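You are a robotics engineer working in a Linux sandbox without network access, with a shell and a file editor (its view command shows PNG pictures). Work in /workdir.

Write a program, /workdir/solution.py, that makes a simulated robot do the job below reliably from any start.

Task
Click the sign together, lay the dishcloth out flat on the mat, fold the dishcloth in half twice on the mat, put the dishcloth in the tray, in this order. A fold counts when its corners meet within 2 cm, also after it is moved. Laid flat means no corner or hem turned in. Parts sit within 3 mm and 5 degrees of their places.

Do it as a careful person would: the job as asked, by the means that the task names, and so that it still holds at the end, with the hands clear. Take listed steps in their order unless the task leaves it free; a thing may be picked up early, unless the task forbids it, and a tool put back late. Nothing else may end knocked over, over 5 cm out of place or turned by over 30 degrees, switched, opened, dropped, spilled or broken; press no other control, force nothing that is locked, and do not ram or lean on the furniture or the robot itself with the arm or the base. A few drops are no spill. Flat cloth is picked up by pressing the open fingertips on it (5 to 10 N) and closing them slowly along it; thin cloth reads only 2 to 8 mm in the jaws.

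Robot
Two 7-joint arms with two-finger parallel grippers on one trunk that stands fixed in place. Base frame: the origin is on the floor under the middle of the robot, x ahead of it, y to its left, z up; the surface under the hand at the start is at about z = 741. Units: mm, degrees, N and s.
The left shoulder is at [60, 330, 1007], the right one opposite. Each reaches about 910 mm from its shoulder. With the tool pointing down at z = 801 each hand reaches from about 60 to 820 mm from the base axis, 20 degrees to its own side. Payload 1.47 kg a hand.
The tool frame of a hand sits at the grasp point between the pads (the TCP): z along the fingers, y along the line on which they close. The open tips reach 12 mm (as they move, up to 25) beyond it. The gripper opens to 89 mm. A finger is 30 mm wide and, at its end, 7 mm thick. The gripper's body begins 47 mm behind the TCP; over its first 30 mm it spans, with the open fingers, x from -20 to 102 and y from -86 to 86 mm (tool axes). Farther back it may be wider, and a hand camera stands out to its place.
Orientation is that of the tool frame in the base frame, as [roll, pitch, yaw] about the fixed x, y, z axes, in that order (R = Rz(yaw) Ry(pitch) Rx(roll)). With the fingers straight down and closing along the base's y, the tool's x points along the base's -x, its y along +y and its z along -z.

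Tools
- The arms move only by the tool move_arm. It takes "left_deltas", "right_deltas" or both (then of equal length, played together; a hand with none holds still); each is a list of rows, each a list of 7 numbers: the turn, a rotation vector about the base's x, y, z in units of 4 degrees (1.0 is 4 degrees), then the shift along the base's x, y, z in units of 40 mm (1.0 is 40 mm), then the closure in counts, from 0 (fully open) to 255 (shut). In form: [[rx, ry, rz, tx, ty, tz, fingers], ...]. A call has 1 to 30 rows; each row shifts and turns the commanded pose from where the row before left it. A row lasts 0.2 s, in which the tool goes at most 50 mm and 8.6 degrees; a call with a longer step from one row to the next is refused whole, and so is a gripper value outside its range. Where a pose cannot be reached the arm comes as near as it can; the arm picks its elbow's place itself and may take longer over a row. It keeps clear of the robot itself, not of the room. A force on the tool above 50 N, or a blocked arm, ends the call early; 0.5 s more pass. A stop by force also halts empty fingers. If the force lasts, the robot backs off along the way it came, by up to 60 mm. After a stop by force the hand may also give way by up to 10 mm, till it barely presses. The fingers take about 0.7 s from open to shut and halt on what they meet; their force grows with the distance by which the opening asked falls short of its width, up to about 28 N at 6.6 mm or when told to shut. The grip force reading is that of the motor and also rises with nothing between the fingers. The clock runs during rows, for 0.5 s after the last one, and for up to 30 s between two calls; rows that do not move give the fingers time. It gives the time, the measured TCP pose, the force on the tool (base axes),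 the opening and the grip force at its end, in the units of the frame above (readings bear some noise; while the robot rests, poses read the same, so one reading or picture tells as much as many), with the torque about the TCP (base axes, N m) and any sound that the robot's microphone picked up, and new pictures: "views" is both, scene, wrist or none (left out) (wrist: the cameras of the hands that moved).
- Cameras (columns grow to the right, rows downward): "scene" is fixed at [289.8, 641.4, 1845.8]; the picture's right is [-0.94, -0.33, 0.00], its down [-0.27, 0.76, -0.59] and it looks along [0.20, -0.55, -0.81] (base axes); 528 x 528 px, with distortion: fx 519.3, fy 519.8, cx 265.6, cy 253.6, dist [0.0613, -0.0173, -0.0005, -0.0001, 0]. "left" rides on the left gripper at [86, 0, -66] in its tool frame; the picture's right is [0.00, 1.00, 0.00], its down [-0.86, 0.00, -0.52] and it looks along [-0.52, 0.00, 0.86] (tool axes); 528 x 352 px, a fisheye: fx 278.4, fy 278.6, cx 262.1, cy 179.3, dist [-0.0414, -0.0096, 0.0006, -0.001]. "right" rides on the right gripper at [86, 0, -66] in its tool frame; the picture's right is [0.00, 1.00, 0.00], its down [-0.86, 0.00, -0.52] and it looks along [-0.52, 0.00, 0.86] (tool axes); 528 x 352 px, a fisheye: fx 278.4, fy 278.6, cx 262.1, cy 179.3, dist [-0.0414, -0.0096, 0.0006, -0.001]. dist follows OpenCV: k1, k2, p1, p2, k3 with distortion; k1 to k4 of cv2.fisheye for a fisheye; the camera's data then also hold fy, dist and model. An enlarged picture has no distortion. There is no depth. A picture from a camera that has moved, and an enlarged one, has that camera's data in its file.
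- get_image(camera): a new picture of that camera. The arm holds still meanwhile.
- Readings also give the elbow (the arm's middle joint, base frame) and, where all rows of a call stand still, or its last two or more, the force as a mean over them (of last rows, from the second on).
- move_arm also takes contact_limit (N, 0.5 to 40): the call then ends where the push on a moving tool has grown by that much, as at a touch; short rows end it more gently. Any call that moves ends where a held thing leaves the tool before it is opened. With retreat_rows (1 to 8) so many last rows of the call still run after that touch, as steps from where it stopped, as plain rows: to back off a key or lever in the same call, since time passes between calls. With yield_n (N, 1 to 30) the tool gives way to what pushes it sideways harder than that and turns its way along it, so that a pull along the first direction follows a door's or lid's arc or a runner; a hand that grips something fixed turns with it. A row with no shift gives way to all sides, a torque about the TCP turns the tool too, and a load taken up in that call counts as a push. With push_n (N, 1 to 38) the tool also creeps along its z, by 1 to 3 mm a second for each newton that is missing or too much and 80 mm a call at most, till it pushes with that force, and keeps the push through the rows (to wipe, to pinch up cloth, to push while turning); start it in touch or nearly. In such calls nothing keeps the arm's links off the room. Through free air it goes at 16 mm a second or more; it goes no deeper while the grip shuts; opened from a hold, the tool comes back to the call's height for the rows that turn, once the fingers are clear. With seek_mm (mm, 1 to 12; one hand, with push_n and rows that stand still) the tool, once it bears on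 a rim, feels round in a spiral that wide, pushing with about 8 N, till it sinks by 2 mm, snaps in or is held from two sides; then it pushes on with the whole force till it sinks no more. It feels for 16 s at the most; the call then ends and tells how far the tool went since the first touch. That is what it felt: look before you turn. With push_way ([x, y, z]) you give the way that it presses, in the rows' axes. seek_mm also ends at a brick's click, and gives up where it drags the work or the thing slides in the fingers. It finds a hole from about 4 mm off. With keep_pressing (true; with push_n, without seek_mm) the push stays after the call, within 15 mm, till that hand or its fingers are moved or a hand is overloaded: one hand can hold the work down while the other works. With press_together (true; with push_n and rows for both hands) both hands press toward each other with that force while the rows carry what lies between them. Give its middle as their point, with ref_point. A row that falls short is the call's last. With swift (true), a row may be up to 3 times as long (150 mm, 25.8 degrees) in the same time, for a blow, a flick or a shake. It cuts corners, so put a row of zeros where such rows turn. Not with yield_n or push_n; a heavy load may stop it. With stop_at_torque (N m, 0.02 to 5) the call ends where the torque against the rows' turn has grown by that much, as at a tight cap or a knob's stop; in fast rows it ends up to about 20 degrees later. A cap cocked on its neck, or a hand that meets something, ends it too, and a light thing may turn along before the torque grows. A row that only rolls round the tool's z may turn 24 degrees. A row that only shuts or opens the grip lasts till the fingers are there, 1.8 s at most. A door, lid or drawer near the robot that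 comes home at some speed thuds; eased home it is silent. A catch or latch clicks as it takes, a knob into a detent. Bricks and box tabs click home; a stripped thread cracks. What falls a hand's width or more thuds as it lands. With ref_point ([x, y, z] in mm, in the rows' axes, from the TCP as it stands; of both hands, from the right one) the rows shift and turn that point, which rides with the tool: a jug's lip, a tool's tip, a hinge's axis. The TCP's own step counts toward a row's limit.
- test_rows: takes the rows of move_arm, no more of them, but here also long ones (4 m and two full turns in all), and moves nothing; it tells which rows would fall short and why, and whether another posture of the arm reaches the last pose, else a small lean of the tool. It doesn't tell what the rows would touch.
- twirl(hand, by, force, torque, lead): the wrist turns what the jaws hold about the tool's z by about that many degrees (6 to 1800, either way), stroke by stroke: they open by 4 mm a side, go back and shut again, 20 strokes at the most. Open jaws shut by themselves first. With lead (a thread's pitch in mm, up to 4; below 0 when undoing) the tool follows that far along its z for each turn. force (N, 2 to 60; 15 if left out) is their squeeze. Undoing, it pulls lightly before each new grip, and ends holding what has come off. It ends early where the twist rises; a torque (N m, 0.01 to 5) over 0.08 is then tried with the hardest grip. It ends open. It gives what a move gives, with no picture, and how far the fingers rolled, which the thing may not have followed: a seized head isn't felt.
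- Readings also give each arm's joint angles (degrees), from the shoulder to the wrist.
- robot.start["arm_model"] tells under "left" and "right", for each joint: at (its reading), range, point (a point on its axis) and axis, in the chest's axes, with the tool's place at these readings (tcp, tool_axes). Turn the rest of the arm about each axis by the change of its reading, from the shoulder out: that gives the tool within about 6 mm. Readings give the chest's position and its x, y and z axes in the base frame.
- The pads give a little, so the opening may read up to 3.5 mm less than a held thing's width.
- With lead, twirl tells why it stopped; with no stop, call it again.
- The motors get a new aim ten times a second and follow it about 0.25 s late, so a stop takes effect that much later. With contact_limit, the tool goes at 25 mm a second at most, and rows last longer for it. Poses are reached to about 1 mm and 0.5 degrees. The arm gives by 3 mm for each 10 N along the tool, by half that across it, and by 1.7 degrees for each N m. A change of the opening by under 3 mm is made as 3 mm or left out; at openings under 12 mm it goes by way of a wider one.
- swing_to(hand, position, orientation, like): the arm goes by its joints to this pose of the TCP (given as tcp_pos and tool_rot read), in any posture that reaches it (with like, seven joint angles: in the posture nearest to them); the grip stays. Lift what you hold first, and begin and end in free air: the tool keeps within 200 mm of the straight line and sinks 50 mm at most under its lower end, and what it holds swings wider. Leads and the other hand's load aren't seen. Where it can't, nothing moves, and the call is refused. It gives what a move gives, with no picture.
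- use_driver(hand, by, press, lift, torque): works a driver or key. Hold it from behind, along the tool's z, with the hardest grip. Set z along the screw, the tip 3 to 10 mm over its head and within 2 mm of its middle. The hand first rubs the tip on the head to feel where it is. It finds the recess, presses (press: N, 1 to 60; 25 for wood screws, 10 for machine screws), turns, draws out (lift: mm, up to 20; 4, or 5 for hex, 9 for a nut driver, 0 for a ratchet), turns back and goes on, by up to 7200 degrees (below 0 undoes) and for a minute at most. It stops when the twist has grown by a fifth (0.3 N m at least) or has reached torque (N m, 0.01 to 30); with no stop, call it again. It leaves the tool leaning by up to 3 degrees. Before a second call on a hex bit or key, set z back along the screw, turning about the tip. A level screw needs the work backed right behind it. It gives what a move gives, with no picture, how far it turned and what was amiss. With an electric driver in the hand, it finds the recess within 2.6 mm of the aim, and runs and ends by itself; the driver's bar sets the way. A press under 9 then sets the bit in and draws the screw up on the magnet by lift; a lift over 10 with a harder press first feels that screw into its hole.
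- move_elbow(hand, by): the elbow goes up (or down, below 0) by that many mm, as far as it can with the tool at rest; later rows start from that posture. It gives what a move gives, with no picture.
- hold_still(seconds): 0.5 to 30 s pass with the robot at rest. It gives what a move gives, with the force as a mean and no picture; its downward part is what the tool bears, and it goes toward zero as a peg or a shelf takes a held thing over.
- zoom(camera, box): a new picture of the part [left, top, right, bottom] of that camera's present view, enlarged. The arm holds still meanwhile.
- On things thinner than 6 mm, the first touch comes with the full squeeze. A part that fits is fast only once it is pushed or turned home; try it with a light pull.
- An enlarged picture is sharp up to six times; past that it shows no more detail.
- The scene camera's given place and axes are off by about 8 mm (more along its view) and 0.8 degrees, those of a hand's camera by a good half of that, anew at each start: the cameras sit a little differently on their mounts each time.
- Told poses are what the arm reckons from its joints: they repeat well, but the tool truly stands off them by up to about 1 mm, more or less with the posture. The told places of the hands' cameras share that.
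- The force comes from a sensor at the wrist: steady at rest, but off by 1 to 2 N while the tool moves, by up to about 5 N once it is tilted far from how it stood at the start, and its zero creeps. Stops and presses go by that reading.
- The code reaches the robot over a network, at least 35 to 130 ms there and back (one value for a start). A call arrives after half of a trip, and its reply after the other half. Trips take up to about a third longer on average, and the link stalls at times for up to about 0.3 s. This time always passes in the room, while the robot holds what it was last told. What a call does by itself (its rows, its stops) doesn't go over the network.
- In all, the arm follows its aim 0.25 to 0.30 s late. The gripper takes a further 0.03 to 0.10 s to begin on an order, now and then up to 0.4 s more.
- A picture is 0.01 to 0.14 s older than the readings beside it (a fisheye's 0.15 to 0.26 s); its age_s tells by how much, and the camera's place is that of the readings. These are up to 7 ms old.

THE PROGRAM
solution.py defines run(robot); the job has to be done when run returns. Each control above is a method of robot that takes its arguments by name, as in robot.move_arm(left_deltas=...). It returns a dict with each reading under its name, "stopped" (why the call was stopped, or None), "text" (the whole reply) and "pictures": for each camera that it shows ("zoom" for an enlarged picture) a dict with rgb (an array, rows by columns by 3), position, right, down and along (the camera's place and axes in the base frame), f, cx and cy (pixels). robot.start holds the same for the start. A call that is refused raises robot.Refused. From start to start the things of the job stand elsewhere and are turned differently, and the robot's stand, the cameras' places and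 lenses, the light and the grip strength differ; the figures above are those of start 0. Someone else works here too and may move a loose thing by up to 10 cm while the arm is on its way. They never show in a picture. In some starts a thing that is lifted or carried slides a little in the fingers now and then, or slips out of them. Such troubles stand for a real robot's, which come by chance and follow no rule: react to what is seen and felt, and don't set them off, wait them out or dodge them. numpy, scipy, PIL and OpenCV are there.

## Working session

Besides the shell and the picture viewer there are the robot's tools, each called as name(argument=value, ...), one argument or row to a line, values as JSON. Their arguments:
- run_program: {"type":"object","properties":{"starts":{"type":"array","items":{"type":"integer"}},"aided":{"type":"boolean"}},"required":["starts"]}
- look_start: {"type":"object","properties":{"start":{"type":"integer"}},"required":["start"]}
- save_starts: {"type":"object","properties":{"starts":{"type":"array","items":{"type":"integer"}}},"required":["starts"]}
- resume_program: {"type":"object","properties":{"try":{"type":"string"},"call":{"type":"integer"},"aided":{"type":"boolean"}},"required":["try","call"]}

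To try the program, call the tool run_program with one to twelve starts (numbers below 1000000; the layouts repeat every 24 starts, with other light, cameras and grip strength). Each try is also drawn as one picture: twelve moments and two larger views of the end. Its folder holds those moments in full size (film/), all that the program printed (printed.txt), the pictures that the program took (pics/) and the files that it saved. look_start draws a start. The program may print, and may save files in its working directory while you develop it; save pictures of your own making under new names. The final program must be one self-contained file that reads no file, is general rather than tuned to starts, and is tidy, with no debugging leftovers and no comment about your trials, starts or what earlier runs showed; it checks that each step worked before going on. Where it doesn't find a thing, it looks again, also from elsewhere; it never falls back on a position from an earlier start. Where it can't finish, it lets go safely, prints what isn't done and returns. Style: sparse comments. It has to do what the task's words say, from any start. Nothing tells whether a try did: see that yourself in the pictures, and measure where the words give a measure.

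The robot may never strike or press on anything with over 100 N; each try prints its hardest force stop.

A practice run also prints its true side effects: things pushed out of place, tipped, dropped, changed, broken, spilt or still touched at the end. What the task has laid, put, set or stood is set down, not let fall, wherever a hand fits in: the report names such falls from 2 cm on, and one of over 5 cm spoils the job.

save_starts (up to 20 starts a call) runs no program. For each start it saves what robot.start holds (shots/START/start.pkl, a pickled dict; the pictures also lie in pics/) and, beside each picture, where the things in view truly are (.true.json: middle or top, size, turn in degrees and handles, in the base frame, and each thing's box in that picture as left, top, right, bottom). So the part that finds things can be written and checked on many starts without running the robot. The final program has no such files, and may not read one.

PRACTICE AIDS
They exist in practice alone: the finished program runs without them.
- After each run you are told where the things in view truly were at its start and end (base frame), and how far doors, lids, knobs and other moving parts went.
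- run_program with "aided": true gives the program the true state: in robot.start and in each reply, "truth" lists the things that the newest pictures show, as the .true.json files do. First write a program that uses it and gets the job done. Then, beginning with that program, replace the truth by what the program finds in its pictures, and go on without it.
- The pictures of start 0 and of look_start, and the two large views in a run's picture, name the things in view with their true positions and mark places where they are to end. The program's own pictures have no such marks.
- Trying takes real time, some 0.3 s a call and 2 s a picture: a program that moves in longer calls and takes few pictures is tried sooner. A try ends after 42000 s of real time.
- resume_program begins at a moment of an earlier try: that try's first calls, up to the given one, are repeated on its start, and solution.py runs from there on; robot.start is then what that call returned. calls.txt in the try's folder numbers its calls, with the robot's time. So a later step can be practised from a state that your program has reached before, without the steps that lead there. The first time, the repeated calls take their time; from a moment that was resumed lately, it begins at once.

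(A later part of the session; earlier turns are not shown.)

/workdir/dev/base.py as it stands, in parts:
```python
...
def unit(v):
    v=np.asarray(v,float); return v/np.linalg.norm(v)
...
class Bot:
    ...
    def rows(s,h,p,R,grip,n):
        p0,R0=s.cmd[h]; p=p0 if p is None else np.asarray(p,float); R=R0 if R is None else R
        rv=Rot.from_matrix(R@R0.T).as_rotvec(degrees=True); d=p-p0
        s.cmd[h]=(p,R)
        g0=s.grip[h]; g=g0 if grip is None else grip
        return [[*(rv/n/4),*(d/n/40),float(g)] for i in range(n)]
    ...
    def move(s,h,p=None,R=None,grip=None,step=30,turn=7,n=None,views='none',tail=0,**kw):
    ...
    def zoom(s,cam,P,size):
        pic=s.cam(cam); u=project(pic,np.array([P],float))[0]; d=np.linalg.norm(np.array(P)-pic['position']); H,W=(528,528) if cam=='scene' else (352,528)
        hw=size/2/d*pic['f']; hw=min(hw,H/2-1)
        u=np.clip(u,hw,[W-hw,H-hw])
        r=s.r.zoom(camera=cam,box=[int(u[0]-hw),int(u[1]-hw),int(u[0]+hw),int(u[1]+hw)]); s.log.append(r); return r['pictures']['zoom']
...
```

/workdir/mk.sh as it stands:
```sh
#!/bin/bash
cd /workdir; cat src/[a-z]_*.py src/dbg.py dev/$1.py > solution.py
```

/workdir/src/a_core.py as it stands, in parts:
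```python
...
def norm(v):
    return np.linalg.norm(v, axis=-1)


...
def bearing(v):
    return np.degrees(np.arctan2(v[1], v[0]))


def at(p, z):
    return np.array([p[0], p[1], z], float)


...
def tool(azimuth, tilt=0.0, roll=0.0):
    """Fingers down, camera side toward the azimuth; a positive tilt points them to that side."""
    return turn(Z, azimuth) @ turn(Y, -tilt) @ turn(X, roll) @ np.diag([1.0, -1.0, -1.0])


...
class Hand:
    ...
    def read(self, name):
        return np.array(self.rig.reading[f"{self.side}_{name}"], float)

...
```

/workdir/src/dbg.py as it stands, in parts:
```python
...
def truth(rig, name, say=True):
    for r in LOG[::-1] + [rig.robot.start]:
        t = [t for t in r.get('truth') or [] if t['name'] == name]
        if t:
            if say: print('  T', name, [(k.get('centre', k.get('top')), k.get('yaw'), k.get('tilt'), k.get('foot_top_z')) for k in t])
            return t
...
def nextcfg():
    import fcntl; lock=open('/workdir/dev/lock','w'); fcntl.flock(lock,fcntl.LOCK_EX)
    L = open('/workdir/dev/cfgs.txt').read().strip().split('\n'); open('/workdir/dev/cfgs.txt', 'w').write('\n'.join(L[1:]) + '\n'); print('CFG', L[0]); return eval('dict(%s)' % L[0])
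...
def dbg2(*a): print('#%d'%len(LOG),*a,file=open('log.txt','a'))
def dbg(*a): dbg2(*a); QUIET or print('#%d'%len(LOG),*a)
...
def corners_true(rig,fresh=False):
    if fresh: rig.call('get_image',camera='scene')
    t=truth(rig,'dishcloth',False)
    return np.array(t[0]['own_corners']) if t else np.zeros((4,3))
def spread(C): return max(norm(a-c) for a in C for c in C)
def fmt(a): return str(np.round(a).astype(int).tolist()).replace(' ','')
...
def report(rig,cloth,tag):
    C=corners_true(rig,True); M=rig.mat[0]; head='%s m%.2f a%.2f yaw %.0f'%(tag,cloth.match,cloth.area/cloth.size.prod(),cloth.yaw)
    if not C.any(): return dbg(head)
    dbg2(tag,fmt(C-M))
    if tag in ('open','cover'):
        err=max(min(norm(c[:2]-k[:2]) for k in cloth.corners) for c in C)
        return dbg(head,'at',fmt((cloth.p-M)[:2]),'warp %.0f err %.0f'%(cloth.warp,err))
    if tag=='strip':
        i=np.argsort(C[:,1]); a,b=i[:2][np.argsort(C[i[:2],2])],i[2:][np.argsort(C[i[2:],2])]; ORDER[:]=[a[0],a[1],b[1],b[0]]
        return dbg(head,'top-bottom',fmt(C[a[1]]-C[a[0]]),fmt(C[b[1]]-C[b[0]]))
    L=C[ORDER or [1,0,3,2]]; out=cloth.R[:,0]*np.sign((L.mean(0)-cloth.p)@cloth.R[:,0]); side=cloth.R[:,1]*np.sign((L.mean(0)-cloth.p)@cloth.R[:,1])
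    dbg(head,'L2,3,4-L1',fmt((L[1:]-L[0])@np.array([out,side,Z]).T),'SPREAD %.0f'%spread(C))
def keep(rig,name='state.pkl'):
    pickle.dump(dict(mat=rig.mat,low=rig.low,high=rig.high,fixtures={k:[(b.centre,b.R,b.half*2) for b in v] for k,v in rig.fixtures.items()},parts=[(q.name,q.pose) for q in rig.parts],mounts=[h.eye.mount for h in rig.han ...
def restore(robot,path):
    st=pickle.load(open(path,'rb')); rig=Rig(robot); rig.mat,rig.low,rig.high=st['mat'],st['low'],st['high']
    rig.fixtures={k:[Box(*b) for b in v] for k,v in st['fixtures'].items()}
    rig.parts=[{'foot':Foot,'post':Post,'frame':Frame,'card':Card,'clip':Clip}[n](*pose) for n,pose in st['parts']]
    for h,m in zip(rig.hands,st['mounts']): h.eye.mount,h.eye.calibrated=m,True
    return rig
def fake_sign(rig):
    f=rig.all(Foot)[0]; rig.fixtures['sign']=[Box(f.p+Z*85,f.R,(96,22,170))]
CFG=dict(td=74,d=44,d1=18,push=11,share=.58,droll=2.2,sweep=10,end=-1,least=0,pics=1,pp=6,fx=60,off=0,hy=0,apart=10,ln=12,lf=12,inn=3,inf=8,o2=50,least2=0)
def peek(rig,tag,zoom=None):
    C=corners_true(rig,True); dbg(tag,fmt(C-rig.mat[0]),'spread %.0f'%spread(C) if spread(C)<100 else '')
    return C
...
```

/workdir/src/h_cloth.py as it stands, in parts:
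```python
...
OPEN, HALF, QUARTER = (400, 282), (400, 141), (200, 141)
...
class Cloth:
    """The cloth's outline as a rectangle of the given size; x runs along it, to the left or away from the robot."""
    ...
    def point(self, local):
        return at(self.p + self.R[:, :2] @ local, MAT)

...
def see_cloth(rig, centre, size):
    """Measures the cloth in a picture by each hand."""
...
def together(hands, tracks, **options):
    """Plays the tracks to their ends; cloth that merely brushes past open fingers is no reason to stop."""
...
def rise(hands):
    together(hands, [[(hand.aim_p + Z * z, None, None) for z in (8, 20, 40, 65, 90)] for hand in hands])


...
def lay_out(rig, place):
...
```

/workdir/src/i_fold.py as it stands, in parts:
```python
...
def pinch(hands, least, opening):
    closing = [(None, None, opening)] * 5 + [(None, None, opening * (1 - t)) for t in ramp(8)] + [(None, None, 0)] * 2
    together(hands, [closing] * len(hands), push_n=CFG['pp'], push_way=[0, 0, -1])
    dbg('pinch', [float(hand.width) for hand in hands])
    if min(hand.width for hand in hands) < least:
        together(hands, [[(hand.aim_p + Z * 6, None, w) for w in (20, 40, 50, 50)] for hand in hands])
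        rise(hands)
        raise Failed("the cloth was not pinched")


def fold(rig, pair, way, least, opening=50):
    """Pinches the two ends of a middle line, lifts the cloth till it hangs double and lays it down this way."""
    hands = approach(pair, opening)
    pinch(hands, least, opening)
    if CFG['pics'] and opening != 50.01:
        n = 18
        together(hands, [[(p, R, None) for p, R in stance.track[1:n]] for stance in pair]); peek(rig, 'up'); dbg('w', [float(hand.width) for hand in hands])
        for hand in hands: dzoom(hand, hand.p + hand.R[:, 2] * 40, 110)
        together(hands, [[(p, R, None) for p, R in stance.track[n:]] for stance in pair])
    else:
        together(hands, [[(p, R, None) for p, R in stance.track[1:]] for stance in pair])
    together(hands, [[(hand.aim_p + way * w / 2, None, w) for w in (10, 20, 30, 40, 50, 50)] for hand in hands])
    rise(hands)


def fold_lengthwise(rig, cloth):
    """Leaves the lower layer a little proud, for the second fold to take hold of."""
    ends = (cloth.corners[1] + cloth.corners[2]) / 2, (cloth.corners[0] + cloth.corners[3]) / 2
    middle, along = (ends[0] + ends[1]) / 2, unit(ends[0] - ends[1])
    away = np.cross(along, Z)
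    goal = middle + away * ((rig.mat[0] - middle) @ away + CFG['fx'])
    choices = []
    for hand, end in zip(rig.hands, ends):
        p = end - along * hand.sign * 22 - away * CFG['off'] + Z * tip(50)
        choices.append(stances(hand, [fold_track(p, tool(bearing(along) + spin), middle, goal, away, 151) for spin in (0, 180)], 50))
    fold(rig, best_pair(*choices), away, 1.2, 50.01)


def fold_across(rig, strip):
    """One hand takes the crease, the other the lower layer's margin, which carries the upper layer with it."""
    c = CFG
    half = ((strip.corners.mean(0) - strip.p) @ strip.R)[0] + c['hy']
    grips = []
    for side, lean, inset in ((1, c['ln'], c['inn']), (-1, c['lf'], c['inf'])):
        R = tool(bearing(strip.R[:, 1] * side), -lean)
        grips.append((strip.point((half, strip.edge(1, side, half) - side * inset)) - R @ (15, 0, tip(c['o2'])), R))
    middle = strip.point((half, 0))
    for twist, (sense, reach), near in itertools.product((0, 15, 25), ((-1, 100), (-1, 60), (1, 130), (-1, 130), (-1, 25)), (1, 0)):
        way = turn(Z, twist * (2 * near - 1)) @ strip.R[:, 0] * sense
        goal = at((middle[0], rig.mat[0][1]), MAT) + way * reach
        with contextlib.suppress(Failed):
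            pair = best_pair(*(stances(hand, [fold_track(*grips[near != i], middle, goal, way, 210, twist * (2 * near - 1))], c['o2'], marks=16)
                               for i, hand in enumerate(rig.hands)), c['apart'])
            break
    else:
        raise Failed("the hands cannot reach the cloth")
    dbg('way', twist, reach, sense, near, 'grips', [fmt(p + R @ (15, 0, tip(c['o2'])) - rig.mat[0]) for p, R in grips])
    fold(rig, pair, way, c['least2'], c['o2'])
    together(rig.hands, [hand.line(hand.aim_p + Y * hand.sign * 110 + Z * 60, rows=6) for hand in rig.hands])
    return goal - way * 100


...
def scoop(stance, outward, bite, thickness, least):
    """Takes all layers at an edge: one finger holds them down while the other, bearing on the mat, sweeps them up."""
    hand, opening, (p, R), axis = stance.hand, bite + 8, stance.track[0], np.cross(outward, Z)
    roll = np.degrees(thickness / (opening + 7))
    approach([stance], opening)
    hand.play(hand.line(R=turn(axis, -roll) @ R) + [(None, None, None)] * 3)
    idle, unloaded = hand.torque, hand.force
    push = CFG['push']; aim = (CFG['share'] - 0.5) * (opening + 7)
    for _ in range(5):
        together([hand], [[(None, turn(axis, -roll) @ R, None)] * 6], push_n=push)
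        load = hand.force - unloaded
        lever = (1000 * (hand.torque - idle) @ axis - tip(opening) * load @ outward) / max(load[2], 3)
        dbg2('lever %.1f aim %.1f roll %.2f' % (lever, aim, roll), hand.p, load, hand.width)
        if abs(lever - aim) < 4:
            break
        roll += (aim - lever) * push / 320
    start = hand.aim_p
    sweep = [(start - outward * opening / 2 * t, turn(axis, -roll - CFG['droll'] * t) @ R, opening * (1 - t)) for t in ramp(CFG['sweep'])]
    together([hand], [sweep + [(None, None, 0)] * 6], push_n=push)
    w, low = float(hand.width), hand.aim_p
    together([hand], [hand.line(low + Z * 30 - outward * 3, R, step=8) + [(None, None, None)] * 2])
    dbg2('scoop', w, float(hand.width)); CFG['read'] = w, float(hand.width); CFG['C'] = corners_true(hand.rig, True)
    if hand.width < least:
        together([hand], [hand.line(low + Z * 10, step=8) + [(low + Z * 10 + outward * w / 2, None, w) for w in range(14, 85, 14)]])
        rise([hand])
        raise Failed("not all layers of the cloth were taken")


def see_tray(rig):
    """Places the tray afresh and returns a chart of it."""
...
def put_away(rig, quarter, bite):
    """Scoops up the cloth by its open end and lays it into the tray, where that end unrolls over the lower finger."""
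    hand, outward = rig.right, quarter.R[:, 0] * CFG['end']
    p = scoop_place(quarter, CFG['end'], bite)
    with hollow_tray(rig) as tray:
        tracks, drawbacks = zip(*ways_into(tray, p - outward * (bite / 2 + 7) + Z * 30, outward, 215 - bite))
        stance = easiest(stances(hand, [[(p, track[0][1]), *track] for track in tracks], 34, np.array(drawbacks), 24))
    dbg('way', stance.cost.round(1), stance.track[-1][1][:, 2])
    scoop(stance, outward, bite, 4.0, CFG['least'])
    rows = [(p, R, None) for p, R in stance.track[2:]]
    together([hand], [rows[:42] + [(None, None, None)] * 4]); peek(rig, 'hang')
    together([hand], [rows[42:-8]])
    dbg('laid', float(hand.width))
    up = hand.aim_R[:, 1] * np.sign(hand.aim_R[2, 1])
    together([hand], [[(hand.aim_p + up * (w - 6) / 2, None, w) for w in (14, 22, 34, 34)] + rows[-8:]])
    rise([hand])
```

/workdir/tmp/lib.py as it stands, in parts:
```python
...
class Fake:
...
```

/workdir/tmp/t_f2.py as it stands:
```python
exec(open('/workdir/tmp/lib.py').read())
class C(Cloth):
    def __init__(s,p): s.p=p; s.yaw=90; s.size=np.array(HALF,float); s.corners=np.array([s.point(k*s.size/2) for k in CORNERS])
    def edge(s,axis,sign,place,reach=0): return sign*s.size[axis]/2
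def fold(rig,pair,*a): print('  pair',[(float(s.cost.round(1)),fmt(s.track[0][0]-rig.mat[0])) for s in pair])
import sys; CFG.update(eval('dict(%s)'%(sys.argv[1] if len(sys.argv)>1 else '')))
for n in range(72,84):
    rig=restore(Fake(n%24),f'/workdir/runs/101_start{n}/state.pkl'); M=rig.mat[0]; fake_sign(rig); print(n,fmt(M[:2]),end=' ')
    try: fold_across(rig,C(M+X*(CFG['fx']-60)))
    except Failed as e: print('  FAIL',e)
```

resume_program(
  try="107_start82",
  call=157,
  aided=true,
)

```text
start 82: the program ran to its end; ended at 403 s after 52 calls; force stops 0; side effects: none; picture: runs/108_start82/film.png
truly, at the start (base frame, mm): card frame middle [700.0, -240.0, 768.0], turned -79.0 degrees; offer card middle [743.0, 162.0, 778.0], turned -100.0 degrees; header clip middle [721.0, 269.0, 755.0], turned -3.0 degrees; sign post middle [676.0, -98.0, 750.0], turned -20.0 degrees; sign post middle [767.0, -70.0, 749.0], turned 109.0 degrees; dishcloth middle [461.0, 312.0, 740.0], its own corners [[267.0, 431.0, 698.0], [274.0, 153.0, 736.0], [673.0, 198.0, 741.0], [637.0, 477.0, 741.0]], 100% lying open; mat top [490.0, -50.0, 741.0], turned -90.0 degrees; show tray top [592.0, -472.0, 744.0], turned -91.0 degrees; sign foot middle [715.0, 50.0, 752.0], turned -90.0 degrees
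truly, at the end (base frame, mm): card frame middle [700.0, -240.0, 768.0], turned -79.0 degrees; offer card middle [743.0, 162.0, 778.0], turned -100.0 degrees; header clip middle [721.0, 269.0, 755.0], turned -3.0 degrees; sign post middle [676.0, -98.0, 750.0], turned -20.0 degrees; sign post middle [767.0, -70.0, 749.0], turned 109.0 degrees; dishcloth middle [486.0, -29.0, 744.0], its own corners [[379.0, 35.0, 744.0], [380.0, 37.0, 745.0], [413.0, 56.0, 746.0], [408.0, 48.0, 747.0]], 29% lying open; mat top [490.0, -50.0, 741.0], turned -90.0 degrees; show tray top [592.0, -472.0, 744.0], turned -91.0 degrees; sign foot middle [715.0, 50.0, 752.0], turned -90.0 degrees; card block middle [741.0, 163.0, 750.0], turned -100.0 degrees; tray middle [592.0, -472.0, 771.0], turned -91.0 degrees; leaflet middle [909.0, 50.0, 873.0], turned -90.0 degrees
CFG pics=1,lays=[{},{},dict(pull=8),dict(lean=-8),dict(path=[(-230,210),(-210,200),(0,4)]),dict(path=[(-310,210),(-290,200),(-200,110),(-100,30),(0,4)]),{}]
up [[-1,2],[24,3],[8,-13]] S27 w [3.6, 4.8]
lay0 [[-10,-3],[17,4],[3,-9]] S28 w 
lay1 [[-9,-7],[24,6],[11,-6]] S36 w 
  hang [[2,2],[31,2],[11,-11]] S31 w [3.9, 4.8]
lay2 [[-4,-3],[29,7],[14,-2]] S34 w 
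  hang [[-6,0],[25,2],[14,-7]] S33 w [3.9, 4.8]
lay3 [[-6,-3],[23,5],[16,0]] S30 w 
lay4 [[-2,-1],[33,9],[27,4]] S37 w 
lay5 [[-1,-3],[35,8],[30,3]] S38 w 
lay6 [[-1,-2],[38,11],[31,4]] S41 w 
free [[-1,-2],[37,10],[30,3]] S40 w
```

resume_program(
  try="107_start82",
  call=157,
  aided=true,
)

```text
start 82: the program ran to its end; ended at 321 s after 22 calls; force stops 0; side effects: none; picture: runs/109_start82/film.png
truly, at the start (base frame, mm): card frame middle [700.0, -240.0, 768.0], turned -79.0 degrees; offer card middle [743.0, 162.0, 778.0], turned -100.0 degrees; header clip middle [721.0, 269.0, 755.0], turned -3.0 degrees; sign post middle [676.0, -98.0, 750.0], turned -20.0 degrees; sign post middle [767.0, -70.0, 749.0], turned 109.0 degrees; dishcloth middle [461.0, 312.0, 740.0], its own corners [[267.0, 431.0, 698.0], [274.0, 153.0, 736.0], [673.0, 198.0, 741.0], [637.0, 477.0, 741.0]], 100% lying open; mat top [490.0, -50.0, 741.0], turned -90.0 degrees; show tray top [592.0, -472.0, 744.0], turned -91.0 degrees; sign foot middle [715.0, 50.0, 752.0], turned -90.0 degrees
truly, at the end (base frame, mm): card frame middle [700.0, -240.0, 768.0], turned -79.0 degrees; offer card middle [743.0, 162.0, 778.0], turned -100.0 degrees; header clip middle [721.0, 269.0, 755.0], turned -3.0 degrees; sign post middle [676.0, -98.0, 750.0], turned -20.0 degrees; sign post middle [767.0, -70.0, 749.0], turned 109.0 degrees; dishcloth middle [494.0, -33.0, 745.0], its own corners [[408.0, 48.0, 743.0], [412.0, 51.0, 744.0], [419.0, 54.0, 746.0], [408.0, 40.0, 747.0]], 27% lying open; mat top [490.0, -50.0, 741.0], turned -90.0 degrees; show tray top [592.0, -472.0, 744.0], turned -91.0 degrees; sign foot middle [715.0, 50.0, 752.0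], turned -90.0 degrees; card block middle [741.0, 163.0, 750.0], turned -100.0 degrees; tray middle [592.0, -472.0, 771.0], turned -91.0 degrees; leaflet middle [909.0, 50.0, 873.0], turned -90.0 degrees
CFG sk=6
up [[-2,-1],[8,-2],[-8,-17]] S25 w [3.6, 5.1]
lay0 [[-5,-4],[7,1],[-9,-10]] S19 w 
free [[-5,-2],[8,1],[-7,-10]] S18 w
```

resume_program(
  try="107_start82",
  call=157,
  aided=true,
)

```text
start 82: the program ran to its end; ended at 320 s after 22 calls; force stops 0; side effects: none; picture: runs/110_start82/film.png
truly, at the start (base frame, mm): card frame middle [700.0, -240.0, 768.0], turned -79.0 degrees; offer card middle [743.0, 162.0, 778.0], turned -100.0 degrees; header clip middle [721.0, 269.0, 755.0], turned -3.0 degrees; sign post middle [676.0, -98.0, 750.0], turned -20.0 degrees; sign post middle [767.0, -70.0, 749.0], turned 109.0 degrees; dishcloth middle [461.0, 312.0, 740.0], its own corners [[267.0, 431.0, 698.0], [274.0, 153.0, 736.0], [673.0, 198.0, 741.0], [637.0, 477.0, 741.0]], 100% lying open; mat top [490.0, -50.0, 741.0], turned -90.0 degrees; show tray top [592.0, -472.0, 744.0], turned -91.0 degrees; sign foot middle [715.0, 50.0, 752.0], turned -90.0 degrees
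truly, at the end (base frame, mm): card frame middle [700.0, -240.0, 768.0], turned -79.0 degrees; offer card middle [743.0, 162.0, 778.0], turned -100.0 degrees; header clip middle [721.0, 269.0, 755.0], turned -3.0 degrees; sign post middle [676.0, -98.0, 750.0], turned -20.0 degrees; sign post middle [767.0, -70.0, 749.0], turned 109.0 degrees; dishcloth middle [492.0, -37.0, 748.0], its own corners [[441.0, 47.0, 742.0], [432.0, 52.0, 743.0], [402.0, 52.0, 743.0], [400.0, 43.0, 743.0]], 28% lying open; mat top [490.0, -50.0, 741.0], turned -90.0 degrees; show tray top [592.0, -472.0, 744.0], turned -91.0 degrees; sign foot middle [715.0, 50.0, 752.0], turned -90.0 degrees; card block middle [741.0, 163.0, 750.0], turned -100.0 degrees; tray middle [592.0, -472.0, 771.0], turned -91.0 degrees; leaflet middle [909.0, 50.0, 873.0], turned -90.0 degrees
CFG sk=12
up [[7,-1],[-23,1],[-26,-17]] S40 w [3.6, 4.8]
lay0 [[6,-7],[-29,9],[-34,-3]] S41 w 
free [[7,-7],[-29,8],[-33,0]] S41 w
```

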